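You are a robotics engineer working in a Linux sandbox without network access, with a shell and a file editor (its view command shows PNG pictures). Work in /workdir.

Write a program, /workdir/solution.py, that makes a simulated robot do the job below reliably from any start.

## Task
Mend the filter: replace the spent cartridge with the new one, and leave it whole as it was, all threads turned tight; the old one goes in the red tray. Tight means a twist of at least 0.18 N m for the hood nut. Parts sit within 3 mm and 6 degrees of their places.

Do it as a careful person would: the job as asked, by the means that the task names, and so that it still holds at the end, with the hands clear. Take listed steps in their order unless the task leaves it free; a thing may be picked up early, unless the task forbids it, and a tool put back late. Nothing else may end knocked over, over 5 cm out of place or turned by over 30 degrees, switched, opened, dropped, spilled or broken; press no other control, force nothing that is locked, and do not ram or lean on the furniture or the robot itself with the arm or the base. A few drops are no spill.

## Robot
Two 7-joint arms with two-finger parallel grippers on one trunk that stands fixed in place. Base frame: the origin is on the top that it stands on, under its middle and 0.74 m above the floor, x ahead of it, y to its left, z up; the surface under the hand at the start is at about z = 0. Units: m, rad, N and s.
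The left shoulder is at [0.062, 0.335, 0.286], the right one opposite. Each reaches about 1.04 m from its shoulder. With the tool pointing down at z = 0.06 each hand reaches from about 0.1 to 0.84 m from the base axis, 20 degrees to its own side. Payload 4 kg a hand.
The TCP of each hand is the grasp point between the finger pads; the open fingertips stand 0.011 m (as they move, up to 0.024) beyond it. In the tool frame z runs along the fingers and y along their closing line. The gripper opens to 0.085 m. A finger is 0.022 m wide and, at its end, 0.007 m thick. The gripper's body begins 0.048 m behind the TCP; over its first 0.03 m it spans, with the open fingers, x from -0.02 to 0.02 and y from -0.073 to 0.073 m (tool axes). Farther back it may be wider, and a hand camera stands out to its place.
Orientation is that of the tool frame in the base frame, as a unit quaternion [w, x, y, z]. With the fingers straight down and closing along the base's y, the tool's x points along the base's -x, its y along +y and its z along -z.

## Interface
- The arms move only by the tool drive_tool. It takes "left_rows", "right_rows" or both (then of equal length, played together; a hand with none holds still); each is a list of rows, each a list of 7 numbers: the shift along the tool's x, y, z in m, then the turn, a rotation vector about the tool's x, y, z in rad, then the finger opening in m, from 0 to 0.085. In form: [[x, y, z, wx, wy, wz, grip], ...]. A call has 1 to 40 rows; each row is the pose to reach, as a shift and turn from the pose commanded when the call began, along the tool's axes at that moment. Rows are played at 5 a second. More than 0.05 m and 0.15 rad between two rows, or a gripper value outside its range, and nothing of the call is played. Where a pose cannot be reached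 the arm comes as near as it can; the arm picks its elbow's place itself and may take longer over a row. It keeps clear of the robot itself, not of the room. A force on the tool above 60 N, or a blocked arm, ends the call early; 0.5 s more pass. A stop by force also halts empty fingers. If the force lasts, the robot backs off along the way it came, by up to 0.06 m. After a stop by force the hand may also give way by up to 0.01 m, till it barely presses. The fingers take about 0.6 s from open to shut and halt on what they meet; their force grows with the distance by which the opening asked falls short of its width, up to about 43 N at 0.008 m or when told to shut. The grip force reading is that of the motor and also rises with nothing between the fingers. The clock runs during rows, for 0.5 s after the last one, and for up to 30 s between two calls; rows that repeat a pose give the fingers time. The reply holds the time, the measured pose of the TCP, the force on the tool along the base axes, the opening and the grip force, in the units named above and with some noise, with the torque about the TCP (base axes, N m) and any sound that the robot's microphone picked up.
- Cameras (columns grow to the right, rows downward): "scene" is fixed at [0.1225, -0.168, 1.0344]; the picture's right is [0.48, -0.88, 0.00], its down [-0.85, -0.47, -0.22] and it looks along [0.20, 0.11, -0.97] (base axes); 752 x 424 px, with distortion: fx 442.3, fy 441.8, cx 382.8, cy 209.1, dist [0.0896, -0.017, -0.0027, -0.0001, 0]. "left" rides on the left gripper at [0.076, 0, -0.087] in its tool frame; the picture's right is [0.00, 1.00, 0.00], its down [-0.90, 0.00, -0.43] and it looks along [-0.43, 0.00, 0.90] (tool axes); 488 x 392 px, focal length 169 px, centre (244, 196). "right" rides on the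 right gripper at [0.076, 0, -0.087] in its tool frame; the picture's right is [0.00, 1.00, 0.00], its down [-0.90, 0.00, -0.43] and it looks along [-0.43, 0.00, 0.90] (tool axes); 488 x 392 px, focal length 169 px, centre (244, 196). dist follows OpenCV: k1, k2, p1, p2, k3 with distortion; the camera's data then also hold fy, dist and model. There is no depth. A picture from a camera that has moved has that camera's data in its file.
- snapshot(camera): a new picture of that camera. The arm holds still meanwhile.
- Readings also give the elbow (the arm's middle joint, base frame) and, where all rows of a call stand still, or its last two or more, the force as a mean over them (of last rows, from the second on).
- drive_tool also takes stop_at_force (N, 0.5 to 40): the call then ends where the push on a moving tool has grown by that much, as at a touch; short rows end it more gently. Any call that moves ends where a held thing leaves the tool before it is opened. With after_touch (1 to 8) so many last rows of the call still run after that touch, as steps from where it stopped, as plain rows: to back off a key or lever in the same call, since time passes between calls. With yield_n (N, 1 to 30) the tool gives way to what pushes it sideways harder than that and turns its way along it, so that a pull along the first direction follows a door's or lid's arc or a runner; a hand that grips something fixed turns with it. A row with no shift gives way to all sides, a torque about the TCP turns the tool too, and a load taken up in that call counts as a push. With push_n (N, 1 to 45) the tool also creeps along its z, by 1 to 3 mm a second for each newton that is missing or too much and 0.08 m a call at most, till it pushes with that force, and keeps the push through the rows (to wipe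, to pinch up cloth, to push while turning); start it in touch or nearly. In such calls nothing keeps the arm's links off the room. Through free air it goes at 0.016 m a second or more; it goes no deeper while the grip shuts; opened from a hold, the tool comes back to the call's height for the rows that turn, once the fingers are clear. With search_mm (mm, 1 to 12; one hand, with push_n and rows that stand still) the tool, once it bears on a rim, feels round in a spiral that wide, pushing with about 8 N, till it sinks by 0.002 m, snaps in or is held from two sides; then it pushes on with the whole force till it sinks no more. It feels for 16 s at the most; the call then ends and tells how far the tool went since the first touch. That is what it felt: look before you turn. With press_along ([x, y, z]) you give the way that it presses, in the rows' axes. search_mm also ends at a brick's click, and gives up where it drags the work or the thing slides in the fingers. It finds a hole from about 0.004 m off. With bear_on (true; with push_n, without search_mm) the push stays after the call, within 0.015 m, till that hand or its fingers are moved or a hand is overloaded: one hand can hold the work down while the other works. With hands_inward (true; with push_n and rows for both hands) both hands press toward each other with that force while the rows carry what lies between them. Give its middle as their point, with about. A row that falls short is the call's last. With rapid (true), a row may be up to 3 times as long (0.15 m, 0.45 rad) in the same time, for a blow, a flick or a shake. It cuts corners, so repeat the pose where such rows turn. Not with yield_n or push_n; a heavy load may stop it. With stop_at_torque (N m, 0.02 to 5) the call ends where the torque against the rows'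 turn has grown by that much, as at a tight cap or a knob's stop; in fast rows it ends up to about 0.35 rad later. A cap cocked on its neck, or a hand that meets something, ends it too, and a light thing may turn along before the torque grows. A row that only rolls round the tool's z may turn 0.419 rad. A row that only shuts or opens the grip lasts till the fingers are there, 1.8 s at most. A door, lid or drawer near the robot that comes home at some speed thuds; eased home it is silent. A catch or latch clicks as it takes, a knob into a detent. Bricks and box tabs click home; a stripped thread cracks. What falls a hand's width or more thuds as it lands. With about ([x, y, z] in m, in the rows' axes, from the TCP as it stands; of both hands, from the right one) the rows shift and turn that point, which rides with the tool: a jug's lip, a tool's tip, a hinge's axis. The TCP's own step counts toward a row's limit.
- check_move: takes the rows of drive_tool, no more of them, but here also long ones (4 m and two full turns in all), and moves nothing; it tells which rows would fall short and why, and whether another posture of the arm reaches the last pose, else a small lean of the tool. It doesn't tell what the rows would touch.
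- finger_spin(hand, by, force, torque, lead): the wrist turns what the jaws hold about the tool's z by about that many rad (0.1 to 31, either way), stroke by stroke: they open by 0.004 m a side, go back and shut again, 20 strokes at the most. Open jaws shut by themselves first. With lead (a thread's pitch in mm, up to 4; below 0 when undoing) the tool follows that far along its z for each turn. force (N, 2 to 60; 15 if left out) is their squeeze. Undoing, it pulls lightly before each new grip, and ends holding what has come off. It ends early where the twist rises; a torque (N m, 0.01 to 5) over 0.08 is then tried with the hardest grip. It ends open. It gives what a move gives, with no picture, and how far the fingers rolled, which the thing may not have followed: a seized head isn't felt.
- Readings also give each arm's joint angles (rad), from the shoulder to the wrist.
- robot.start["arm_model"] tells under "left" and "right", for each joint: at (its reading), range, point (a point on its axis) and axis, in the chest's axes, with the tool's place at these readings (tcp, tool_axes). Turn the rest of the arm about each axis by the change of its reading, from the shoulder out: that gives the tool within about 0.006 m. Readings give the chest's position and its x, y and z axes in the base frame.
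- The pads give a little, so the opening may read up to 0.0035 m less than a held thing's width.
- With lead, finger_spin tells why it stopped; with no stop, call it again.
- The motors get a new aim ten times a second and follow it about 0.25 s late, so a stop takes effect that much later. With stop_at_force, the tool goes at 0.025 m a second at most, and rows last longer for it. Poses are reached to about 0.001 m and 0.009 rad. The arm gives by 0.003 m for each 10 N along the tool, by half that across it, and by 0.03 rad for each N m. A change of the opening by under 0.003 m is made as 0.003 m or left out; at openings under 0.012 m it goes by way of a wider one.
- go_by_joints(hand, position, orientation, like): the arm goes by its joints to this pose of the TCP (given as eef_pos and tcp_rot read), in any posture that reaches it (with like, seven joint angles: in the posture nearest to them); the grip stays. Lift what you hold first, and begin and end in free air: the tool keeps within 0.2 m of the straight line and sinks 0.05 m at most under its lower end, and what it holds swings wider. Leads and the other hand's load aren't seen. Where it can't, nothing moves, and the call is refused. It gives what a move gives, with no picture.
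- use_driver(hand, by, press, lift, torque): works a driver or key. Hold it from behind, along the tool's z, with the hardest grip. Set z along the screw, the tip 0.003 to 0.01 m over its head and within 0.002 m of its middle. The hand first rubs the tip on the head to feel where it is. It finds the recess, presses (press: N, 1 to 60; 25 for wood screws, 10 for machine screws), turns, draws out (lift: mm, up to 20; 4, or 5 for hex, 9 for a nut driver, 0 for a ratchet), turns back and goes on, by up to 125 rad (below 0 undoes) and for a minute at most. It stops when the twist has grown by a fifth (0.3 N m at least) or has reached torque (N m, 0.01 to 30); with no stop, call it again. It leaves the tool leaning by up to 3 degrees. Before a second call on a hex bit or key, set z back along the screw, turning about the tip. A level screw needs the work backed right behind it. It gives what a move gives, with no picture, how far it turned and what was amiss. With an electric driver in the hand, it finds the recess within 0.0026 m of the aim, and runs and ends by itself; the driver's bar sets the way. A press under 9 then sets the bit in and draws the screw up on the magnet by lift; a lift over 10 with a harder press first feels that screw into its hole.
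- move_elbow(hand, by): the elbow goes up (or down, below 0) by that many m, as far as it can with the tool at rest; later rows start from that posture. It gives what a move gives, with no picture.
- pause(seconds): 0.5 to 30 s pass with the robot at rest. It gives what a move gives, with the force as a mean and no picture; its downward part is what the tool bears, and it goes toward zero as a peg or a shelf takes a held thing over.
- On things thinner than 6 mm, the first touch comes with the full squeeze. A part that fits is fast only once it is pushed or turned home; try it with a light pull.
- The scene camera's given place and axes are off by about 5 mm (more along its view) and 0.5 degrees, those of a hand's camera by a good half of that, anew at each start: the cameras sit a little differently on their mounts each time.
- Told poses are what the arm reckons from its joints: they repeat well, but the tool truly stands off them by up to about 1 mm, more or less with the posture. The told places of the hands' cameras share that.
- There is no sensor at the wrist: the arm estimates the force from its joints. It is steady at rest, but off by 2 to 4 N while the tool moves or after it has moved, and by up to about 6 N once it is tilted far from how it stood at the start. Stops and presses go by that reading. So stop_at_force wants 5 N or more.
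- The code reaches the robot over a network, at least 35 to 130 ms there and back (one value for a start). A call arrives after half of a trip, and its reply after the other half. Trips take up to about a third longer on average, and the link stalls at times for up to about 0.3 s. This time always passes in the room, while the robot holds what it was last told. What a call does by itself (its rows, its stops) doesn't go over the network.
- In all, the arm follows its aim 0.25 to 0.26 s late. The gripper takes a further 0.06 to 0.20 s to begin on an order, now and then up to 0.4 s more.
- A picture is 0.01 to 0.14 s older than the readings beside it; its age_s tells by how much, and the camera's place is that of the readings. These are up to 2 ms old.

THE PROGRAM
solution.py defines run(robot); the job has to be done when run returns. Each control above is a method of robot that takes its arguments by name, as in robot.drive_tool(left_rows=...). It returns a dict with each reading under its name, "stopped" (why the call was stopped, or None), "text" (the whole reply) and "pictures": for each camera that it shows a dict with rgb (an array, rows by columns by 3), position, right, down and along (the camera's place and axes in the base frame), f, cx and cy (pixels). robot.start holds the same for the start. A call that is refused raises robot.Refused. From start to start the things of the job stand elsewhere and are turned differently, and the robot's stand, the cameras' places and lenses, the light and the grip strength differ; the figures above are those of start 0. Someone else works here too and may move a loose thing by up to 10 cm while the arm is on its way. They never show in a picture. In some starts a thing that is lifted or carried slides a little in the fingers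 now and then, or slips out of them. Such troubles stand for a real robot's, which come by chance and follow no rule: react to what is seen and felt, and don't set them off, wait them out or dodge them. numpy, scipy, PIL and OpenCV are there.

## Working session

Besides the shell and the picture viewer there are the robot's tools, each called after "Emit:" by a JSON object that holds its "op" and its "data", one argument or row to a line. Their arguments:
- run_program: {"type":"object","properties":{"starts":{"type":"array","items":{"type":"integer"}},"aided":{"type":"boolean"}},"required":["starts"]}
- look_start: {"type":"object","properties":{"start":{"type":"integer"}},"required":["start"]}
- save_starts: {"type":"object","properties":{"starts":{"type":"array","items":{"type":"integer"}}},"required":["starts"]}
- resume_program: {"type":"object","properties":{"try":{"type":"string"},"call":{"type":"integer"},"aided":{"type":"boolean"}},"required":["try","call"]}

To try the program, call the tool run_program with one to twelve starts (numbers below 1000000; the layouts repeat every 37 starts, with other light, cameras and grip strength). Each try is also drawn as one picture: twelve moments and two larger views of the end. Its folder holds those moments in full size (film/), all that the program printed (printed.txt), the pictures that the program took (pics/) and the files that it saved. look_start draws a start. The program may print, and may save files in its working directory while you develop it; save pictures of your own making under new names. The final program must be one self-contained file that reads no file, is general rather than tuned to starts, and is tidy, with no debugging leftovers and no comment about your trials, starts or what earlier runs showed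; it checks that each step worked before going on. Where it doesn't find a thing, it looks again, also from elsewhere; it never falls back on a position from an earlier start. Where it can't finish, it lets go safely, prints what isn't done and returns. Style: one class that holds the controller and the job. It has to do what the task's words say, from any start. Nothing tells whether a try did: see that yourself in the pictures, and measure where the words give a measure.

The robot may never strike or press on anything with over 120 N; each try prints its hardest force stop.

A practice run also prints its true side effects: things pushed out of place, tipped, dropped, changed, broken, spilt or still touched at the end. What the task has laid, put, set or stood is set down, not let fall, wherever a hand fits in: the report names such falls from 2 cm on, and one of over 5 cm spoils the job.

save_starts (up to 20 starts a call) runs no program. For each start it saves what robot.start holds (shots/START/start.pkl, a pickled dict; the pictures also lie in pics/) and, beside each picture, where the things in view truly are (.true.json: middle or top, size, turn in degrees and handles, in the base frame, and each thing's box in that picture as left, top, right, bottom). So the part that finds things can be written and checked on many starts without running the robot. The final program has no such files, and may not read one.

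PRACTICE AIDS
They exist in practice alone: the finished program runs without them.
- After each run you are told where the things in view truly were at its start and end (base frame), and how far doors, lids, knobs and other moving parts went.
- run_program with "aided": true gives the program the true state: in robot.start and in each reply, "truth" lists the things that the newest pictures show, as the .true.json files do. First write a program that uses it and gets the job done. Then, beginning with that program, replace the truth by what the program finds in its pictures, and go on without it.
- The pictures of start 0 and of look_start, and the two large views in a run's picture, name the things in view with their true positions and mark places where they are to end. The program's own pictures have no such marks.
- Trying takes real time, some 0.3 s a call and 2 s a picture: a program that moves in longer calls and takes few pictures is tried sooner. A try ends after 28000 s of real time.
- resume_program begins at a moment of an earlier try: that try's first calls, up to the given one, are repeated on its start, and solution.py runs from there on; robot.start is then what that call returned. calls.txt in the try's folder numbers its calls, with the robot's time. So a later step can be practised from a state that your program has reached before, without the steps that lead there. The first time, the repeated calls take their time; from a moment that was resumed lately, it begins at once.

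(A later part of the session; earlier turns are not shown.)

```bash
cd /workdir && ls dev && wc -l dev/vis.py dev/job.py && cat dev/job.py
```

```text
D.json
D2.json
a.png
b.png
base.py
bench.py
c.png
devtail.py
dims.py
e1.py
e2.py
e3.py
e4.py
e5.py
e6.py
ed.py
exp_drop.py
ja.py
job.py
job_v1.py
job_v2.py
job_v3.py
lg.sh
m0.png
m1.png
m2.png
mk.sh
mo.py
mont.py
mount.npy
mp.py
mv.py
o0.txt
o1.txt
ov.py
plan.py
pp.sh
rp.py
sf.pkl
summ.py
t1.py
t10.py
t11.py
t12.py
t13.py
t14.py
t15.py
t16.py
t2.py
t20.py
t21.py
t22.py
t23.py
t24.py
t3.py
t4.py
t5.py
t6.py
t7.py
t8.py
t9.py
undef.py
v0.py
v1.py
vis.py
vis_v1.py
vis_v2.py
vis_v3.py
  526 dev/vis.py
  913 dev/job.py
 1439 total


# ---------------------------------------------------------------- the robot and its job

DOWN = frame(axes=np.diag([1.0, -1.0, -1.0]))
ASIDE = frame((0.045, 0, 0))            # from here, the camera has a free view of what was under the empty hand
BEHIND = frame((-0.075, 0, 0))          # and from here, of what was under the part in the hand
SHORT = frame((0, 0, -0.035))           # from here on, the fingers go straight along their length
UPPER_ARM, FOREARM, WRIST = 0.42, 0.314, 0.31  # the lengths from shoulder to elbow, on to the wrist, and on to the TCP
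NEAR, FAR = 0.26, 0.72                  # the wrist's least and greatest distance from the shoulder
SWING = 0.75 * np.pi                    # how far the hand rolls to either side; at 0 its camera points outward
HOVER = 0.14                            # the empty hand clears the filter at this height
LEVEL = (0.01, 0.01, 0, 0, 0, 0.1)      # how a part that stands on the table may be off
LOOSE = (0.004,) * 3 + (0.1,) * 3       # and one that has fallen
PITCH, THREAD = 0.001, 0.006            # the thread's pitch, and how far a nut runs on it
TIGHT, MARGIN = 0.18, 0.07              # the twist that counts as tight, and how much more is asked for
BEARING = 15                            # the push on a nut that keeps the filter from turning along
ENTRY = {"nut": 0.008, "hood": 0.02, "new cartridge": 0.038}  # how far a part goes down over its studs or into the tub


def grips(sides, width, jaws, ends, keep_upright=True):
    """Ways to take a part: from each of its like sides, with the fingers leaning by the given degrees from straight down
    and ending at the given place (mm). `rest` is how the part is then laid down, as nearly upright as may be."""
    width, jaws = width * MM, np.array(jaws, float)
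    opening = min(1.2 * width + 0.009, 0.082)
    hand = gripper(np.eye(4), opening).shape
    found = []
    for lean, end in ends.items():
        along, down = (spin((-np.radians(angle), 0, 0)) @ (0, 0, -1) for angle in (lean, lean // 90 * 90))
        rest = frame(axes=[jaws, np.cross(jaws, down), -down]) if lean >= 90 else np.eye(4)
        detour = 6.0 * np.radians(lean) if keep_upright else 2.0 * (lean % 90 > 0)
        for yaw in np.arange(sides) * TURN / sides:
            for y in (jaws, -jaws):
                pose = frame(np.array(end) * MM - fingertip(width) * along, np.c_[np.cross(y, along), y, along])
                found.append(Record(pose=upright(yaw=yaw) @ pose, rest=rest @ upright(yaw=-yaw), lean=lean, detour=detour,
                                    width=width, opening=opening, hand=hand))
    return found


ROUND_CARTRIDGE = {0: (0, 0, 40), 45: (0, 8, 36), 90: (0, 10, 28), 135: (0, 8, 20), 180: (0, 0, 16)}
GRIPS = {"nut": grips(12, 24, (1, 0, 0), {0: (0, 0, 26.4), 45: (0, -2.8, 32.2), 90: (0, -5, 35)})
         + grips(12, 15.5, (1, 0, 0), {135: (0, -2.8, 15.8), 180: (0, 0, 17)}),
         "hood": grips(1, 62, (0, 1, 0), {0: (0, 0, 7.7), 180: (0, 0, 16)})
         + grips(2, 62, (1, 0, 0), {45: (0, 15, 15), 90: (0, 14, 13), 135: (0, 18, 19)}),
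         "new cartridge": grips(4, 50, (1, 0, 0), ROUND_CARTRIDGE) + grips(4, 56, (0, 0, 1), {90: (0, 10, 28)}),
         "spent cartridge": grips(4, 50, (1, 0, 0), ROUND_CARTRIDGE, False) + grips(4, 56, (0, 0, 1), {90: (0, 10, 28)}, False)}
NUT_GRIP = GRIPS["nut"][0]


def above(pose, height):
    return frame((*pose[:2, 3], height), pose[:3, :3])


def lifted(pose, rise):
    return above(pose, pose[2, 3] + rise)


def levelled(pose, height=0.0):
    return upright(*pose[:2, 3], height, heading(pose))


def tilt(tool):
    """The turn about a level axis that takes the tool from pointing straight down to the way it points."""
    x, y, z = tool[:3, 2]
    return np.array([y, -x, 0]) * np.arccos(np.clip(-z, -1, 1)) / max(np.hypot(x, y), 1e-9)


def plumbed(tool):
    return frame(tool[:3, 3], spin(-tilt(tool)) @ tool[:3, :3])


def misfit(a, b):
    """How far two poses lie apart across the table, for a part about 0.1 m long."""
    return gap(a, b) + 0.05 * Rotation.from_matrix(a[:3, :3] @ b[:3, :3].T).magnitude()


class FilterJob:
    """Takes the filter apart, changes its cartridge and builds it up again. What goes amiss raises RuntimeError."""

    def __init__(self, robot):
        self.robot = robot
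        start = robot.start
        self.arms = []
        for name in ("left", "right"):
            model = start["arm_model"][name]
            self.arms.append(Record(name=name, opening=min(start[name + "_width"], 0.085), mount=None, bias=np.zeros(3),
                                    shoulder=start["chest position"] + np.array(model["point"][1]) @ start["chest axes"],
                                    sense=np.sign(np.dot(model["axis"][6], model["tool_axes"][2]))))
        self.arm, self.held, self.hold, self.grip = None, None, None, None
        self.note(start)
        for arm in self.arms:
            arm.goal, arm.camera = arm.tool, np.linalg.inv(arm.tool) @ make_view(start["pictures"][arm.name]).told
        # A part's seat is its place in the tub's frame; it is mounted while it sits there.
        self.tub = part("tub", seat=np.eye(4), mounted=True)
        self.hood = part("hood", seat=upright(z=0.046), mounted=True)
        self.nuts = [part("nut", seat=upright(x, 0, 0.052), mounted=True) for x in (0.058, -0.058)]
        self.spent = part("spent cartridge", seat=upright(z=0.008), mounted=True)
        self.new = part("new cartridge", seat=upright(z=0.008))
        self.tray = part("tray")
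        self.leaflet = part("leaflet")
        self.parts = [self.hood, self.tub, *self.nuts, self.spent, self.new, self.tray, self.leaflet]
        self.surveyed, self.bad_spots, self.shunned, self.home = [], [], [], None

    # ------------------------------------------------------------ the job

    def run(self):
        steps = [("find the parts", self.survey),
                 ("take the first nut off", self.put_aside, self.nuts[0]),
                 ("take the second nut off", self.put_aside, self.nuts[1]),
                 ("take the hood off", self.put_aside, self.hood),
                 ("put the spent cartridge in the tray", self.discard),
                 ("put the new cartridge in", self.put_on, self.new),
                 ("put the hood on", self.put_on, self.hood),
                 ("put the first nut on", self.put_on, self.nuts[0]),
                 ("tighten the first nut", self.tighten, self.nuts[0]),
                 ("put the second nut on", self.put_on, self.nuts[1]),
                 ("tighten the second nut", self.tighten, self.nuts[1]),
                 ("set the filter straight", self.straighten),
                 ("check the result", self.inspect)]
        for k, (name, *step) in enumerate(steps):
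            if not self.insist(name, *step):
                self.give_up()
                print("Not done:", "; ".join(later[0] for later in steps[k:]))
                return
        print("The filter is mended.")

    def insist(self, name, step, *things):
        for attempt in range(8):
            try:
                if attempt:
                    self.draw_back()
                step(*things)
                return True
            except (RuntimeError, self.robot.Refused) as trouble:
                print(f"While trying to {name}: {trouble}")
        return False

    def give_up(self):
        for step in (self.draw_back, self.park):
            try:
                step()
            except (RuntimeError, self.robot.Refused) as trouble:
                print(f"While letting go: {trouble}")

    def survey(self):
        """Finds the parts, and measures the filter and the hand's camera against each other."""
        pictures = self.robot.start["pictures"]
        self.surveyed = [make_view(pictures["scene"])] + [
            make_view(pictures[arm.name], screens=[gripper(arm.tool, arm.width)]) for arm in self.arms]
        for thing in (self.leaflet, self.tub, self.tray, self.new):
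            if thing.pose is None:
                self.spot(thing, self.surveyed, 0.8)
        self.choose_arm(self.tub, self.tray, self.new)
        for thing in (self.tray, self.new):
            if thing.pose is None and not self.spot(thing, self.surveyed[3:], 0.8):
                self.seek(thing)
        self.choose_arm(self.tub, self.tray, self.new)

    def put_aside(self, thing):
        if thing.mounted:
            self.pick(thing, self.tub)
        self.stand_up(thing)

    def stand_up(self, thing):
        """Leaves a part standing on the table; one that has fallen over is righted a quarter turn at a time."""
        for _ in range(7):
            self.park()
            if thing.fallen:
                self.locate(thing)
            if not thing.fallen:
                return
            self.pick(thing, thing)
        raise RuntimeError(f"the {thing.kind} doesn't come to stand upright")

    def discard(self):
        for _ in range(3):
            if self.held is self.spent and self.grip.lean % 90 == 0:
                break
            self.park()
            if self.spent.fallen:
                self.locate(self.spent)
            self.pick(self.spent, self.tray)

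        def ground():
            out = self.tray.pose[:2, 3] - self.arm.shoulder[:2]
            reach = np.linalg.norm(out)
            shift = np.clip(np.clip(reach, NEAR, FAR - 0.03) - reach, -0.017, 0.017) * out / reach
            floor = upright(*shift, 0.004) @ self.tray.pose
            return min((turned(floor, k * TURN / 4) for k in range(4)), key=lambda pose: self.strain(self.laying(pose)))

        self.hover(self.tray, lambda: self.laying(ground()))
        self.set_down(ground())
        if self.spent.fallen:
            self.locate(self.spent)
        if np.abs(apply(np.linalg.inv(self.tray.pose), self.middle(self.spent))).max() > 0.042:
            raise RuntimeError("the spent cartridge isn't in the tray")

    def put_on(self, thing):
        """Sets a part on its seat, or a nut on its stud."""
        if thing is self.new and not self.tub.oriented:
            self.park()
            self.orient(self.tub)
        if self.held is not thing or thing.fallen:
            self.stand_up(thing)
            self.pick(thing, self.tub, thing.seat)
        rest, entry = THREAD if thing.kind == "nut" else 0, ENTRY[thing.kind]

        def aim():
            seat = lifted(self.tub.pose @ thing.seat, rest)
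            if thing.kind != "nut":
                return self.carrying(seat)
            across = heading(seat) + TURN / 4 + heading(self.hold)
            return self.handiest([self.carrying(upright(*seat[:3, 3], across + k * np.pi)) for k in (0, 1)])

        self.hover(self.tub, aim)
        if thing is self.new and not self.tub.oriented:
            raise RuntimeError("the tub has been moved")
        self.travel(aim())
        self.gauge(self.look(), self.tub, 0.003)
        for k in range(6):
            self.move(lifted(aim(), entry + 0.006), step=0.012)
            self.gauge(self.look(), self.tub, 0.003)
            probe = frame(spin((0, 0, 2.4 * k)) @ (0.0006 * (k > 1), 0, 0)) @ aim()
            self.move(lifted(probe, entry + 0.003))
            if self.bear_down(probe):
                break
            self.move(lifted(self.arm.tool, 0.005), step=0.003)
        else:
            raise RuntimeError(f"the {thing.kind} doesn't go into its place")
        thing.mounted, self.held = True, None
        thing.pose = lifted(self.tub.pose @ thing.seat, rest)
        self.release()
        if not self.seated(thing):
            thing.mounted, thing.fallen = False, True
            raise RuntimeError(f"the {thing.kind} doesn't sit in its place")

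    def seated(self, thing):
        view = self.look()
        if not self.spot(self.tub, [view]):
            view = self.hover(self.tub, lambda: self.over(self.tub.pose))
        seat = thing.pose
        fit([view], self.scene(), [([thing], (0.002, 0.002, 0.002, 0.02, 0.02, 0.05))])
        off = np.linalg.norm(thing.pose[:3, 3] - seat[:3, 3])
        thing.pose = seat
        return thing.fitted > 0.4 and off < 0.003

    def straighten(self):
        """Slides the filter back to where it stood, if turning the nuts has shifted it."""
        self.hover(self.tub, lambda: self.over(self.tub.pose))
        if misfit(self.tub.pose, self.home) > 0.02:
            self.grasp(self.hood, self.home @ self.hood.seat)
            hold = np.linalg.inv(self.arm.tool) @ self.tub.pose
            self.move(self.home @ np.linalg.inv(hold), step=0.006, turn=0.05, stop_at_force=15)
            place(self.group(self.tub), levelled(self.arm.tool @ hold) @ self.hood.seat)
            self.release()
            self.home = self.tub.pose

    def inspect(self):
        self.hover(self.tub, lambda: self.handiest([self.over(self.tub.pose, yaw=heading(self.tub.pose) + k * TURN / 4)
                                                    for k in (-1, 1)]))
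        for thing in (self.hood, *self.nuts):
            if not self.seated(thing):
                raise RuntimeError(f"the {thing.kind} doesn't sit in its place")
        self.move(self.leaned(above(self.arm.tool, 0.22)))

    # ------------------------------------------------------------ the nuts

    def roll(self, angle, opening, turn=0.4, sink=(0.0, 0.0), **options):
        """Sets the opening, then rolls the hand clockwise about its own axis while it sinks from one depth to another."""
        first = int(opening == self.arm.opening and angle != 0)
        self.arm.opening = opening
        shares = np.linspace(0, 1, int(np.ceil(abs(angle) / turn)) + 1)[first:]
        if self.drive([frame((0, 0, np.interp(t, (0, 1), sink)), spin((0, 0, angle * t))) for t in shares], **options):
            raise RuntimeError("the hand was stopped while it rolled")

    def rise(self, nut):
        return nut.pose[2, 3] - nut.seat[2, 3]

    def round_nut(self, nut, swing):
        return self.over(nut.pose, nut.pose[2, 3] + NUT_GRIP.pose[2, 3], swing=swing)

    def regrip(self, nut, swing):
        """Lets go of a nut on its stud, rolls back and closes on it anew, centred by eye."""
        if abs(self.swing() - swing) > 0.1:
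            self.roll(self.swing() - swing, NUT_GRIP.opening)
            self.gauge(self.look(), self.tub)
            self.move(self.round_nut(nut, swing))
        self.squeeze(nut, 0.021)

    def stroke(self, nut, angle, **options):
        """Turns the gripped nut along its thread; the hand leans on it a little, so that the filter stays put."""
< truncated lines 364-728 >
...0, 0, turn)) @ (near[:3, 3] - self.arm.shoulder) * (1, 1, 0)
            middle = frame(self.arm.shoulder + out * np.clip(1, *np.array([0.33, 0.55]) / np.linalg.norm(out)))
            for swing in (0, 2.1, -2.1):
                tool = self.over(middle, 0.24, swing=swing)
                if self.strain(tool) < np.pi:
                    self.travel(tool, 0.24)
                    views = [self.look(), make_view(self.robot.snapshot(camera="scene")["pictures"]["scene"])]
                    if self.spot(thing, views, 0.8 if thing.pose is None else 0.2 + 0.4 * abs(turn)):
                        return
        raise RuntimeError(f"the {thing.kind} isn't to be found")

    def read_front(self, thing, views):
        """Turns the model of a keyed part the right way round, if its label shows."""
        yaws = np.arange(0, TURN - 0.1, LOOKS[thing.kind].period)
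        poses = [turned(thing.pose, yaw) for yaw in yaws]
        shares = np.max([mark_shares(view, self.scene(), LABELS[thing.kind], poses) for view in views], 0)
        if max(shares) > sorted(shares)[-2] + 0.15:
            yaw = yaws[np.argmax(shares)]
            if thing is self.tub:
                self.home = turned(self.home, yaw)
                for other in besides(self.parts, [thing, self.new, self.tray, self.leaflet]):
                    other.seat = upright(yaw=-yaw) @ other.seat
            thing.pose, thing.oriented = turned(thing.pose, yaw), True

    def orient(self, thing):
        """Looks at a keyed part from its sides till its label shows."""
        self.read_front(thing, [self.hover(thing, lambda: self.over(thing.pose) @ ASIDE)])
        tools = [self.over(thing.pose, yaw=heading(thing.pose) + (k + 0.5) * TURN / 4) @ ASIDE for k in range(4)]
        tools = sorted(tools, key=lambda tool: abs(self.swing(tool) - self.swing()))
        for tool in tools + [turned(tool @ np.linalg.inv(ASIDE), TURN / 8) @ ASIDE for tool in tools]:
            if not thing.oriented and self.strain(tool) < 2.7:
                self.travel(tool)
                view = self.look()
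                if self.spot(thing, [view]):
                    self.read_front(thing, [view])
        if not thing.oriented:
            raise RuntimeError(f"the label of the {thing.kind} isn't to be seen")

    def calibrate(self):
        """Finds how the hand's camera sits on its mount, from views of the filter from all round."""
        arm = self.arm
        if self.tub.pose is None:
            self.seek(self.tub)
        group, views, poses, cameras = self.group(self.tub), [], [], []
        for swing in np.linspace(1, -1, 4) * SWING * np.sign(self.swing()):
            views.append(self.hover(self.tub, lambda: self.over(self.tub.pose, swing=swing) @ ASIDE))
            poses.append(group[0].pose)
            cameras.append(np.linalg.inv(frame(-arm.bias) @ arm.tool) @ views[-1].told)
        middle = blend(poses)
        if max(misfit(pose, middle) for pose in poses) > 0.012:
            raise RuntimeError("the filter has been moved")
        shift = np.mean([(middle - pose)[:3, 3] @ view.pose[:3, :3] for view, pose in zip(views, poses)], 0)
        for view in views:
            view.pose = view.told @ frame(shift)
        place(group, middle)
        fit(views, self.scene(), [(group, LEVEL), (views, (0.003,) * 3 + (0.006,) * 3)], (3, 2, 2, 1.5, 1.5))
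        if self.tub.fitted < 0.45:
            raise RuntimeError("the views of the filter don't agree")
        arm.mount, arm.camera = np.linalg.inv(views[0].told) @ views[0].pose, blend(cameras)
        self.surveyed += views
        self.read_front(self.tub, views)

    # ------------------------------------------------------------ where the hands may go

    def choose_arm(self, *things):
        """Sets an arm that reaches these parts to work, and gets the other one out of its way."""
        things = [thing for thing in things if thing.pose is not None]
        places = np.array([thing.pose[:3, 3] for thing in things] or [self.arms[0].tool[:3, 3]])
        slack = np.array([0.07 * (thing is self.tray) for thing in things] or [0])

        def margin(arm):
            reach = np.linalg.norm((places - arm.shoulder)[:, :2], axis=1)
            return min(*(reach + slack - NEAR), *(FAR - 0.02 + slack - reach), self.before_leaflet(arm.shoulder * (1, 1, 0)) / 4)

        if self.arm is None or margin(self.arm) < -0.04:
            self.arm = max(self.arms, key=lambda arm: min(margin(arm), 0.03))
        self.stow(besides(self.arms, [self.arm])[0], np.vstack([places, *[t.pose[:3, 3] for t in self.scene()[:-1]]]))
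        if self.arm.mount is None:
            self.calibrate()

    def stow(self, idle, places):
        worker = self.arm
        swept = np.vstack([worker.shoulder + t * (places - worker.shoulder) for t in (0.5, 0.75, 1)])[:, :2]

        def distance(place):
            return min(np.linalg.norm(swept - place[:2], axis=1).min(), 0.34)

        options = [idle.shoulder * (1, 1, 0) + spin((0, 0, a)) @ (0.29, 0, 0.36) for a in np.arange(-1.5, 1.55, 0.1)]
        options = [p for p in options if self.leaflet.pose is not None and self.before_leaflet(p * (1, 1, 0)) > -0.07]
        best = max(options, key=lambda p: distance(p) - 0.05 * np.linalg.norm(p - idle.tool[:3, 3]), default=None)
        if best is not None and distance(idle.tool[:3, 3]) < min(distance(best) - 0.03, 0.28):
            self.arm = idle
            try:
                self.travel(self.over(frame(best), swing=np.clip(self.swing(), -SWING, SWING)), best[2])
            finally:
                self.arm = worker

    def before_leaflet(self, point):
        """How far a point lies in front of the leaflet, which leans toward the wall."""
        return 1.0 if self.leaflet.pose is None else apply(np.linalg.inv(self.leaflet.pose), point)[2]

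    def room(self, point):
        """How far a point is from the leaflet, the arms' feet and the post between them."""
        feet = [np.linalg.norm(arm.shoulder[:2] - point[:2]) - (0.07 if arm is self.arm else 0.09) for arm in self.arms]
        return min(self.before_leaflet(point), np.linalg.norm(point[:2]) - 0.07, *feet)

    def posture(self, tool):
        """How the arm stands at a pose of the tool, with its elbow up: its reach, and the wrist's bend and swing."""
        way = apply(tool, (0, 0, -WRIST)) - self.arm.shoulder
        reach, side = np.linalg.norm(way), np.array([-way[1], way[0], 0]) / np.linalg.norm(way[:2])
        dip = np.arccos(np.clip((reach ** 2 + FOREARM ** 2 - UPPER_ARM ** 2) / (2 * reach * FOREARM), -1, 1))
        forearm = spin(dip * side) @ way / reach
        hinge = np.cross(forearm, tool[:3, 2])
        bend = np.arctan2(hinge @ side, forearm @ tool[:3, 2])
        hinge += side * max(0.2 - hinge @ side, 0)
        return reach, bend, np.arctan2(hinge @ tool[:3, 0], -hinge @ tool[:3, 1])

    def strain(self, tool):
        """How awkward a pose of the tool is: its swing, and more where the arm is at its limits or the hand lacks room."""
        points = apply(tool, [(0.105, 0, -0.08), (0, 0.075, -0.05), (0, -0.075, -0.05), (0, 0, -WRIST)])
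        room = min(min(self.room(point), point[2]) - girth for point, girth in zip(points, (0.02, 0.02, 0.02, 0.07)))
        (reach, bend, swing), lean = self.posture(tool), slant(tool)
        return abs(swing) + 20 * max(abs(swing) + 0.5 * lean - 2.5, 0) + 150 * max(-room, 0) \
            + 100 * max(NEAR - reach, reach + 0.05 * max(lean - 0.3, 0) - FAR, 0) + 40 * max(0.5 * lean - bend, bend - 1.7, 0) \
            + 5 * sum(misfit(tool, pose) < 0.024 for pose in self.shunned)

    def crowding(self, tool, grip, thing):
        """More strain for a pose at which the hand, opened for a part, would come close to the other parts or the table."""
        free = clearance(Record(shape=grip.hand, pose=tool), self.outlines(self.group(thing), apply(tool, (0, 0, -0.06))))
        return 500 * (max(0.007 - free, 0) + max(-apply(tool, grip.hand.corners)[:, 2].min(), 0))

    def awkwardness(self, thing, pose, grip):
        """How ill a grip suits a part at a pose."""
        tool = pose @ grip.pose
        if tool[2, 2] > -0.55:
            return np.inf
        return self.strain(tool) + self.crowding(tool, grip, thing) + grip.detour

    def handiest(self, tools):
        return min(tools, key=self.strain)

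    def azimuth(self, pose):
        return np.arctan2(*(pose[:3, 3] - self.arm.shoulder)[1::-1])

    def swing(self, tool=None):
        """How far a pose of the tool, or else the tool as it stands, is rolled from the middle of its range."""
        if tool is None:
            return wrap(self.swing(self.arm.tool) + self.arm.roll) - self.arm.roll
        return self.posture(tool)[2]

    def over(self, pose, height=HOVER, yaw=None, swing=None):
        """The tool pointing down over a pose, at a yaw or a swing, or else in the handiest way."""
        if yaw is None and swing is None:
            return self.handiest([self.over(pose, height, swing=s) for s in np.linspace(-2, 2, 9)])
        return upright(*pose[:2, 3], height, self.azimuth(pose) + swing if yaw is None else yaw) @ DOWN

    def leaned(self, tool, strict=True):
        """A pose of the tool, leaning about the TCP as little as it takes for the arm to reach it."""
        axis = spin((0, 0, self.azimuth(tool))) @ (0, 1, 0)
        for lean in sorted(np.arange(-15, 16) * 0.02, key=abs):
            option = frame(tool[:3, 3], spin(lean * axis) @ tool[:3, :3])
            if NEAR < np.linalg.norm(apply(option, (0, 0, -WRIST)) - self.arm.shoulder) < FAR:
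                return option
        if strict:
            raise RuntimeError("that is out of the arm's reach")
        return tool

    def safe_height(self):
        """The height at which the hand, and what it holds, clears everything on the table."""
        top = max([apply(t.pose, t.shape.corners)[:, 2].max() for t in besides(self.scene(), [self.held, self.leaflet])] + [0])
        hang = 0.025
        if self.held is not None:
            hang = max(self.arm.tool[2, 3] - lowest(self.held, self.held.pose), -lowest(self.held, DOWN @ self.hold))
        return max(top + hang + 0.02, HOVER)

    # ------------------------------------------------------------ moving

    def note(self, reply):
        for arm in self.arms:
            turn = Rotation.from_quat(np.roll(reply[arm.name + "_tcp_rot"], -1))
            arm.tool = frame(reply[arm.name + "_eef_pos"] + arm.bias, turn.as_matrix())
            arm.width, arm.roll = reply[arm.name + "_width"], arm.sense * reply[arm.name + "_joint angles"][6]
            arm.twist = reply[arm.name + "_wrist_torque"][2]
        if self.held is not None:
            self.held.pose = self.arm.tool @ self.hold

    def drive(self, poses, **options):
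        """Plays poses that are given in the tool's frame, and tells why it was stopped, if it was."""
        arm = self.arm
        rows = [[*map(float, pose[:3, 3]), *map(float, turn), float(arm.opening)] for pose, turn in zip(poses, self.turns(poses))]
        reply = self.robot.drive_tool(**{arm.name + "_rows": rows}, **options)
        self.note(reply)
        # A move lands a little beside the commanded pose, and it is that which the next rows start from.
        goal = arm.goal @ poses[-1]
        reached = not reply["stopped"] and np.linalg.norm(goal[:3, 3] - arm.tool[:3, 3]) < 0.0015
        arm.goal = blend([goal, arm.tool], (0.7, 0.3)) if reached else arm.tool
        if self.held is not None and arm.width < self.grip.width - 0.0025:
            thing, self.held = self.held, None
            thing.pose, thing.fallen = levelled(thing.pose), True
            raise RuntimeError(f"the {thing.kind} slipped out of the fingers")
        return reply["stopped"]

    @staticmethod
    def turns(poses):
        """The poses' rotation vectors, going on past half a turn."""
        turns = np.array([Rotation.from_matrix(pose[:3, :3]).as_rotvec() for pose in poses])
        turns[:, 2] = np.unwrap(turns[:, 2])
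        return turns

    def move(self, target, step=0.04, turn=0.14, **options):
        """Goes straight to a pose, rolling the way that the wrist allows, and tells whether a touch stopped it."""
        for _ in range(4):
            start, plumb = self.arm.goal, plumbed(self.arm.goal)
            shift, tip = target[:3, 3] - start[:3, 3], tilt(target) - tilt(start)
            yaw = wrap(heading(plumbed(target)) - heading(plumb))
            if gap(target, start) > 0.02 or abs(yaw) > 0.3:
                about = self.swing(target) - self.swing() + wrap(self.azimuth(target) - self.azimuth(start))
                yaw = about + wrap(yaw - about)
            angle = abs(yaw) + 1.5 * np.linalg.norm(tip)
            count = int(max(np.linalg.norm(shift) / step, angle / turn)) + 1
            way = [frame(start[:3, 3] + t * shift, spin(tilt(start) + t * tip) @ spin((0, 0, t * yaw)) @ plumb[:3, :3])
                   for t in np.arange(1, count + 1)[:39] / count if t * angle < 2.9]
            stopped = self.drive([np.linalg.inv(start) @ pose for pose in way + way[-1:]], **options)
            if stopped and "stop_at_force" in options:
                return True
            if stopped:
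                raise RuntimeError(stopped)
            if len(way) == count and np.linalg.norm(self.arm.tool[:3, 3] - target[:3, 3]) < 0.006:
                return False
        self.shunned.append(target)
        raise RuntimeError("the arm doesn't get to where it should")

    def feel(self, target, step, force):
        """Goes slowly to a pose, and tells whether something stands in the way; a stop that doesn't repeat is none."""
        for _ in range(4):
            before = self.arm.tool[:3, 3]
            if not self.move(target, step=step, stop_at_force=force):
                return False
            if np.linalg.norm(self.arm.tool[:3, 3] - before) < 0.003:
                break
        return True

    def travel(self, target, height=0.0):
        """Goes over a pose of the tool, by way of a safe height and round the arm's own foot."""
        height = max(self.safe_height(), height)
        if self.arm.tool[2, 3] < height - 0.005:
            self.move(self.leaned(above(self.arm.tool, height)), step=0.02)
        halfway = ((self.arm.tool + target)[:3, 3] / 2 - self.arm.shoulder) * (1, 1, 0)
        if np.linalg.norm(halfway) < NEAR and abs(wrap(self.azimuth(target) - self.azimuth(self.arm.tool))) > 0.8:
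            way = frame(self.arm.shoulder + halfway / np.linalg.norm(halfway) * (NEAR + 0.04))
            self.move(self.over(way, self.arm.tool[2, 3], swing=(self.swing() + self.swing(target)) / 2))
        if self.arm.tool[2, 3] > height + 0.03:
            self.move(self.leaned(above(target, self.arm.tool[2, 3])))
        self.move(self.leaned(above(target, height)), step=0.04 if self.held is None else 0.03)


def run(robot):
    FilterJob(robot).run()
```

```bash
cd /workdir && sed -n 255,450p dev/job.py
```

```text
            self.release()
            self.home = self.tub.pose

    def inspect(self):
        self.hover(self.tub, lambda: self.handiest([self.over(self.tub.pose, yaw=heading(self.tub.pose) + k * TURN / 4)
                                                    for k in (-1, 1)]))
        for thing in (self.hood, *self.nuts):
            if not self.seated(thing):
                raise RuntimeError(f"the {thing.kind} doesn't sit in its place")
        self.move(self.leaned(above(self.arm.tool, 0.22)))

    # ------------------------------------------------------------ the nuts

    def roll(self, angle, opening, turn=0.4, sink=(0.0, 0.0), **options):
        """Sets the opening, then rolls the hand clockwise about its own axis while it sinks from one depth to another."""
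        first = int(opening == self.arm.opening and angle != 0)
        self.arm.opening = opening
        shares = np.linspace(0, 1, int(np.ceil(abs(angle) / turn)) + 1)[first:]
        if self.drive([frame((0, 0, np.interp(t, (0, 1), sink)), spin((0, 0, angle * t))) for t in shares], **options):
            raise RuntimeError("the hand was stopped while it rolled")

    def rise(self, nut):
        return nut.pose[2, 3] - nut.seat[2, 3]

    def round_nut(self, nut, swing):
        return self.over(nut.pose, nut.pose[2, 3] + NUT_GRIP.pose[2, 3], swing=swing)

    def regrip(self, nut, swing):
        """Lets go of a nut on its stud, rolls back and closes on it anew, centred by eye."""
        if abs(self.swing() - swing) > 0.1:
            self.roll(self.swing() - swing, NUT_GRIP.opening)
            self.gauge(self.look(), self.tub)
            self.move(self.round_nut(nut, swing))
        self.squeeze(nut, 0.021)

    def stroke(self, nut, angle, **options):
        """Turns the gripped nut along its thread; the hand leans on it a little, so that the filter stays put."""
        sink, lean = PITCH * angle / TURN, 0.0 if "push_n" in options else 0.0012
        nut.pose = above(nut.pose, nut.seat[2, 3] + np.clip(self.rise(nut) - sink, 0, THREAD))
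        self.roll(angle, self.arm.opening, sink=(lean, lean + sink), **{"turn": 0.3, **options})

    def unscrew(self, nut):
        """Undoes a nut, and ends holding it just over its stud."""
        self.grip = NUT_GRIP
        self.hover(nut, lambda: self.round_nut(nut, -SWING), True)
        self.reach_for(nut, lambda: self.round_nut(nut, -SWING))
        if self.rise(nut) < 0.0001:
            self.squeeze(nut, 0.0)
            self.stroke(nut, -0.8, turn=0.1, push_n=BEARING)
        for _ in range(int((THREAD - self.rise(nut)) / PITCH * np.pi / SWING) + 2):
            self.regrip(nut, -SWING)
            self.stroke(nut, -2 * SWING)
        self.take(nut)
        self.move(lifted(self.arm.goal, 0.012), step=0.004)
        group = self.group(self.tub)
        before = group[0].pose
        fit([self.look()], self.scene(), [(group, (0.004, 0.004, 0.004, 0.05, 0.05, 0.05))], (6, 4, 3, 2, 1.5))
        rise = (self.tub.pose @ nut.seat)[2, 3] - nut.seat[2, 3]
        place(group, before)
        if rise > 0.004:
            self.move(lifted(self.arm.goal, -0.012), step=0.003)
            nut.mounted, nut.pose = True, lifted(self.tub.pose @ nut.seat, THREAD - PITCH)
            self.release()
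            raise RuntimeError("the nut still held its stud")

    def tighten(self, nut):
        """Runs a nut down, then bears on it and turns it in small steps till the twist is enough."""
        self.grip = NUT_GRIP
        self.hover(nut, lambda: self.round_nut(nut, SWING), True)
        self.reach_for(nut, lambda: self.round_nut(nut, SWING))
        while self.rise(nut) > 1.2 * PITCH:
            self.regrip(nut, SWING)
            self.stroke(nut, 2 * SWING)
        readings, slides = [], 0
        for _ in range(8):
            self.regrip(nut, SWING)
            self.roll(0, 0.0)
            while self.swing() > -SWING:
                before = heading(self.tub.pose)
                self.stroke(nut, 0.21, turn=0.07, push_n=BEARING)
                readings.append(self.arm.twist)
                if not self.spot(self.tub, [self.look()]):
                    raise RuntimeError("the filter isn't seen under the hand")
                slid = wrap(before - heading(self.tub.pose)) > 0.04
                slides += slid
                if slid or readings[-1] - np.percentile(readings, 40) > TIGHT + MARGIN:
                    break
            # The reading has an offset that stays while the arm is at rest: what drops as the fingers open is the twist.
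            self.roll(0, NUT_GRIP.opening)
            twist = readings[-1] - self.arm.twist
            # Pressed on the table like this, the filter itself turns only under a twist well above the one asked for.
            if twist > TIGHT + MARGIN or slides > 1:
                print(f"A nut is tight; the twist on it read {twist:.2f} N m.")
                nut.pose = self.tub.pose @ nut.seat
                self.release()
                return
        raise RuntimeError("the nut doesn't get tight")

    # ------------------------------------------------------------ taking and leaving parts

    def pick(self, thing, to, seat=None):
        """Takes a part up, held so that the same hand can bring it to another part, or to a seat on that."""
        self.choose_arm(thing, to)
        if thing.kind == "nut" and thing.mounted:
            self.unscrew(thing)
        else:
            self.grasp(thing, None if seat is None or thing.kind == "nut" else to.pose @ seat)
            self.take(thing)
        self.move(self.leaned(above(self.arm.goal, self.safe_height())), step=0.012)

    def grasp(self, thing, goal):
        """Closes the fingers on a part, in a way that also suits the pose it is to be brought to."""
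        def cost(grip):
            there = 0 if goal is None else self.strain(goal @ grip.pose) - self.strain(thing.pose @ grip.pose)
            return self.awkwardness(thing, thing.pose, grip) + max(there, 0)

        def aim():
            self.grip = min((grip for grip in GRIPS[thing.kind] if thing.fallen or grip.lean == 0), key=cost)
            return self.leaned(thing.pose @ self.grip.pose)

        for _ in range(3):
            if thing is self.new and not (thing.oriented or thing.fallen):
                self.orient(thing)
            self.hover(thing, aim, True)
            if thing is not self.new or thing.oriented or thing.fallen:
                break
        else:
            raise RuntimeError(f"the {thing.kind} doesn't stay where it is")
        hold = np.linalg.inv(thing.pose) @ aim()
        self.reach_for(thing, lambda: thing.pose @ hold)
        self.squeeze(thing, self.grip.width - 0.008)
        self.gauge(self.look(), thing)

    def reach_for(self, thing, aim):
        """Lowers the open hand round a part."""
        if misfit(aim() @ SHORT, self.arm.tool) > 0.002:
            self.move(above(aim() @ SHORT, self.arm.tool[2, 3]))
        for short in (SHORT, np.eye(4)):
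            if self.feel(aim() @ short, 0.005, 10):
                self.shunned.append(aim())
                raise RuntimeError(f"the fingers met something on their way to the {thing.kind}")
            self.gauge(self.look(), thing)
        self.move(aim())

    def squeeze(self, thing, opening):
        self.roll(0, opening)
        if not -0.0025 < self.arm.width - self.grip.width < 0.0055:
            raise RuntimeError(f"the fingers didn't close on the {thing.kind}")

    def take(self, thing):
        self.held, self.hold, thing.mounted = thing, np.linalg.inv(self.arm.tool) @ thing.pose, False

    def carrying(self, pose):
        """The tool's pose that puts the held part at a pose."""
        return pose @ np.linalg.inv(self.hold)

    def bear_down(self, tool):
        """Lowers the held part till it bears, and tells whether that was at the given pose of the tool."""
        for _ in range(3):
            height = self.arm.tool[2, 3]
            if not self.move(lifted(tool, -0.007), step=0.002, stop_at_force=7):
                return False
            if self.arm.tool[2, 3] < tool[2, 3] + 0.0025:
                return True
            if self.arm.tool[2, 3] > height - 0.006:
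                return False
        return False

    def laying(self, ground):
        """The tool's pose that lays the held part down, as its grip allows, at a pose on a level surface."""
        rest = ground @ self.grip.rest
        rest[:2, 3] -= self.middle(self.held, rest)[:2] - ground[:2, 3]
        tool = self.leaned(self.carrying(rest), strict=False)
        return lifted(tool, ground[2, 3] - lowest(self.held, tool @ self.hold))

    def set_down(self, ground):
        thing = self.held
        self.travel(self.laying(ground))
        doubtful = not self.gauge_hold(self.look())
        tool = self.laying(ground)
        touched = self.feel(lifted(tool, 0.008), 0.005, 10) or self.feel(lifted(tool, -0.025), 0.002, 7)
        rise = self.arm.tool[2, 3] - tool[2, 3]
        if not touched or rise > 0.02:
            raise RuntimeError(f"the {thing.kind} didn't come to rest where it should")
        self.release()
        thing.fallen = self.grip.lean >= 90 or doubtful or abs(rise) > 0.005
        if not thing.fallen:
            thing.pose = levelled(thing.pose, ground[2, 3])
            thing.fallen = not self.spot(thing, [self.look()])

    def release(self):
        self.held = None
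        if self.arm.opening < self.arm.width - 0.001:
            self.roll(0, min(self.arm.width + 0.016, 0.085))
        if slant(self.arm.tool) > 0.3 and self.arm.tool[2, 3] < HOVER - 0.01:
            self.move(self.arm.tool @ SHORT, step=0.015)
```

```bash
cd /workdir && sed -n 450,660p dev/job.py
```

```text
            self.move(self.arm.tool @ SHORT, step=0.015)
        self.move(above(self.arm.tool, max(self.arm.tool[2, 3], HOVER)), step=0.015)

    def park(self):
        """Lays the held part on a free spot of the table, so that it can be taken again."""
        thing = self.held
        if thing is None:
            return

        def cost(ground):
            tool = self.laying(ground)
            total = self.strain(tool) + self.crowding(tool, self.grip, thing) + 10 * gap(ground, self.tub.pose)
            if self.grip.lean >= 90 and thing is not self.spent:
                onward = [grip for grip in GRIPS[thing.kind] if grip.lean == self.grip.lean // 90 * 90 - 45]
                total += min(self.awkwardness(thing, tool @ self.hold, grip) for grip in onward)
            return total

        ground = min((upright(*spot, 0, k * TURN / 12) for spot in self.free_spots(thing) for k in range(12)), key=cost)
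        self.bad_spots.append(ground[:2, 3])
        self.set_down(ground)
        self.bad_spots.pop()

    def free_spots(self, thing):
        """A few bare places near the filter, with as much room as may be for a part and for the hand that takes it."""
        wanted = {"nut": 0.06, "hood": 0.095}.get(thing.kind, 0.08) + 0.03 * (self.grip.lean > 0)
        span = np.arange(-0.4, 0.4, 0.005)
        places = lattice(span, span) + self.tub.pose[:2, 3]
        free = np.any([bare_table(view, places) for view in self.surveyed], 0)
        clear = cv2.distanceTransform(free.astype(np.uint8), cv2.DIST_L2, 5)[::3, ::3].ravel() * 0.005
        places = places[::3, ::3].reshape(-1, 2)
        near = KDTree(self.outlines([thing])[:, :2]).query(places)[0]
        room = np.minimum.reduce([clear + 0.02, near, [self.room(np.r_[p, 0]) for p in places]])
        reach = np.linalg.norm(places - self.arm.shoulder[:2], axis=1)
        cost = np.linalg.norm(places - self.tub.pose[:2, 3], axis=1) + 10 * np.maximum(wanted - room, 0)
        good = (room > 0.04) & (reach > NEAR + 0.03) & (reach < FAR - 0.04) & (places[:, 0] > 0.1)
        spots = []
        for spot in places[good][np.argsort(cost[good])]:
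            if len(spots) < 4 and all(np.linalg.norm(spot - p) > 0.05 for p in spots + self.bad_spots):
                spots.append(spot)
        if not spots:
            raise RuntimeError(f"there is no free spot for the {thing.kind}")
        return spots

    def draw_back(self):
        """Gets the hand clear after a mishap; a part that it holds stays in it."""
        if self.arm is not None and self.held is None:
            self.release()
        elif self.arm is not None:
            self.move(above(self.arm.tool, max(self.safe_height(), self.arm.tool[2, 3])), step=0.012)

    # ------------------------------------------------------------ looking

    def scene(self):
        return [thing for thing in self.parts if thing.pose is not None]

    def outlines(self, group, around=None):
        """Points on the edges of all parts but some; only the near ones, if a point is given."""
        points = np.vstack([apply(t.pose, t.shape.points[::3]) for t in besides(self.scene(), group)])
        distances = np.zeros(len(points)) if around is None else np.linalg.norm(points - around, axis=1)
        return points[distances < max(distances.min() + MM, 0.13)]

    def group(self, thing):
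        """The parts that move together with a part, the most telling one first."""
        return [t for t in self.parts if t.mounted] if thing.mounted else [thing]

    @staticmethod
    def middle(thing, pose=None):
        return apply(thing.pose if pose is None else pose, (0, 0, thing.shape.corners[:, 2].max() / 2))

    def look(self):
        arm = self.arm
        picture = self.robot.snapshot(camera=arm.name)["pictures"][arm.name]
        view = make_view(picture, np.eye(4) if arm.mount is None else arm.mount)
        tool = view.told @ np.linalg.inv(arm.camera)
        shift = tool[:3, 3] - arm.tool[:3, 3]
        arm.tool, arm.goal, arm.bias = tool, frame(shift) @ arm.goal, arm.bias + shift
        view.screens = [gripper(arm.tool, arm.width)]
        if self.held is not None:
            self.held.pose = arm.tool @ self.hold
        return view

    def spot(self, thing, views, radius=0.0):
        """Looks for a part within a radius of where it is thought to be, and tells whether it is there."""
        group = self.group(thing)
        lead, known = group[0], thing.pose is not None
        others = besides(self.scene(), group)
        for member in group if not known else ():
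            member.pose = upright(0.45, 0.1) @ (LEANING if member is self.leaflet else member.seat if member.mounted else np.eye(4))
        spread = {"leaflet": (0.02, 0, 0, 0, 0, 0), "tray": (0,) * 6}.get(thing.kind, LEVEL)
        start = best = lead.pose
        record = 0.0
        for view in views:
            screens = view.screens + besides(others, [self.tray])
            for score, pose in search(view, group, screens, start[:2, 3] if radius else None, radius):
                if score >= LOOKS[lead.kind].sure[0]:
                    place(group, pose)
                    fit([view], others + group, [(group, spread)])
                    if lead.fitted >= LOOKS[lead.kind].sure[1] and score + lead.fitted > record:
                        record, best = score + lead.fitted, lead.pose
            place(group, start)
        place(group, best)
        for member in group:
            if not record and not known:
                member.pose = None
            elif record and (not known or gap(start, best) > 0.025):
                member.oriented = False
                self.home = member.pose if member is self.tub else self.home
        return record > 0

    def gauge_hold(self, view):
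        """Measures how the held part sits in the fingers, in which it may have slid, and tells whether that is clear."""
        results = []
        for pose in [lifted(self.held.pose, -drop) for drop in (0, 0.003, 0.006, 0.009)]:
            self.held.pose, jaws = pose, Record(shape=None, pose=self.arm.tool)
            fit([view], self.scene(), [([jaws, self.held], (0.001, 0.0005, 0.001, 0.005, 0.02, 0.005))])
            results.append((self.held.fitted - 0.02 * len(results), self.held.pose))
        self.held.fitted, self.held.pose = max(results, key=lambda r: r[0])
        self.take(self.held)
        return self.held.fitted > 0.3

    def gauge(self, view, thing=None, turn=0.05):
        """Measures the held part, and another one that has hardly moved."""
        if self.held is not None and not self.gauge_hold(view) and self.held is not self.spent:
            self.held.fallen = True
            raise RuntimeError(f"the {self.held.kind} isn't clearly seen in the fingers")
        if thing is not None:
            group = self.group(thing)
            movers = [(group, np.array(LOOSE) / 3 if thing.fallen else (0.003, 0.003, 0, 0, 0, turn))]
            if thing is self.tub and self.hood.mounted:
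                movers.append(([self.hood], (0.0003, 0.0003, 0, 0, 0, 0.004)))
            fit([view], self.scene(), movers)
            if group[0].fitted < 0.45 and not (thing.fallen or self.spot(thing, [view]) or self.spot(thing, [view], 0.06)):
                fit([view], self.scene(), movers)
            if group[0].fitted < 0.3:
                raise RuntimeError(f"the {group[0].kind} isn't seen where it should be")

    def hover(self, thing, aim, opened=False):
        """Brings the hand over the pose that aim gives, and follows the part there if it has been moved."""
        for _ in range(4):
            target = aim()
            if opened:
                self.arm.opening = self.grip.opening
            self.travel(target if self.held is None else self.outlook(target))
            if thing.fallen:
                return None
            view = self.look()
            if self.held is not None:
                self.gauge(view)
            if self.spot(thing, [view]) or self.spot(thing, [view], 0.14):
                if misfit(aim(), target) < 0.02:
                    return view
            elif thing.mounted or thing is self.tray:
                self.seek(thing)
            else:
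                thing.fallen = True
                raise RuntimeError(f"the {thing.kind} no longer stands where it stood")
        raise RuntimeError(f"the {thing.kind} doesn't stay where it is")

    def outlook(self, tool):
        """A pose from which the camera sees the place that the held part hides at a pose of the tool."""
        options = [self.over(tool, tool[2, 3], yaw=heading(tool) + yaw) @ BEHIND for yaw in (0, 1.5, -1.5)]
        return min(options, key=lambda option: self.strain(option) + abs(wrap(heading(option) - heading(tool))))

    def locate(self, thing):
        """Finds how a part lies that may have fallen, from pictures taken all round it."""
        self.draw_back()
        known = thing.pose
        centre, found = self.middle(thing), False
        for k in range(12):
            tools = [self.over(frame(centre), 0.165, swing=swing) @ ASIDE for swing in np.linspace(1, -1, 4) * SWING]
            views = []
            for tool in tools[::1 if self.swing() > 0 else -1]:
                if self.strain(self.leaned(tool, strict=False)) < 3:
                    self.arm.opening = 0.085
                    self.travel(tool, 0.165)
                    views.append(self.look())
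            merit = self.make_out(thing, views, centre, 0.06 if found else 0.2) if len(views) > 1 else 0
            if merit > 1.0 and found or merit > 1.2 and gap(frame(self.middle(thing)), frame(centre)) < 0.05:
                break
            found = merit > 1.0
            centre = self.middle(thing) if found else self.middle(thing, known) + spin((0, 0, 2.4 * k)) @ (0.15, 0, 0)
        else:
            thing.pose = known
            raise RuntimeError(f"the {thing.kind} isn't to be found")
        thing.oriented = False
        if thing.pose[2, 2] > 0.997 and thing.pose[2, 3] < 0.002:
            thing.pose, thing.fallen = levelled(thing.pose), False

    def make_out(self, thing, views, centre, radius):
        """Sets a fallen part to the pose that suits some pictures best, and tells how well that is, from 0 to 2."""
        record, best, others = 0.0, thing.pose, besides(self.scene(), [thing])
        screens = [t for t in besides(others, [self.hood, self.tray]) if t.kind == "nut" or not t.mounted]
        for score, pose in search_fallen(views, thing, screens, centre, radius):
            for thing.pose in face_up(views, others, thing, pose) if "cartridge" in thing.kind else [pose]:
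                fit(views, self.scene(), [([thing], LOOSE)])
                if score > 0.4 and score + thing.fitted > record:
                    record, best = score + thing.fitted, thing.pose
        if thing.kind == "nut":
            best = best @ upright(yaw=-np.arctan2(best[2, 0], best[2, 1]))
        thing.pose = best
        return record

    def seek(self, thing):
        """Looks for a missing part from higher up, and then from other places."""
        near = next((t.pose for t in (thing, self.tub) if t.pose is not None), self.arm.tool)
        for turn in (0, 0.5, -0.5):
            out = spin((0, 0, turn)) @ (near[:3, 3] - self.arm.shoulder) * (1, 1, 0)
            middle = frame(self.arm.shoulder + out * np.clip(1, *np.array([0.33, 0.55]) / np.linalg.norm(out)))
            for swing in (0, 2.1, -2.1):
                tool = self.over(middle, 0.24, swing=swing)
                if self.strain(tool) < np.pi:
```

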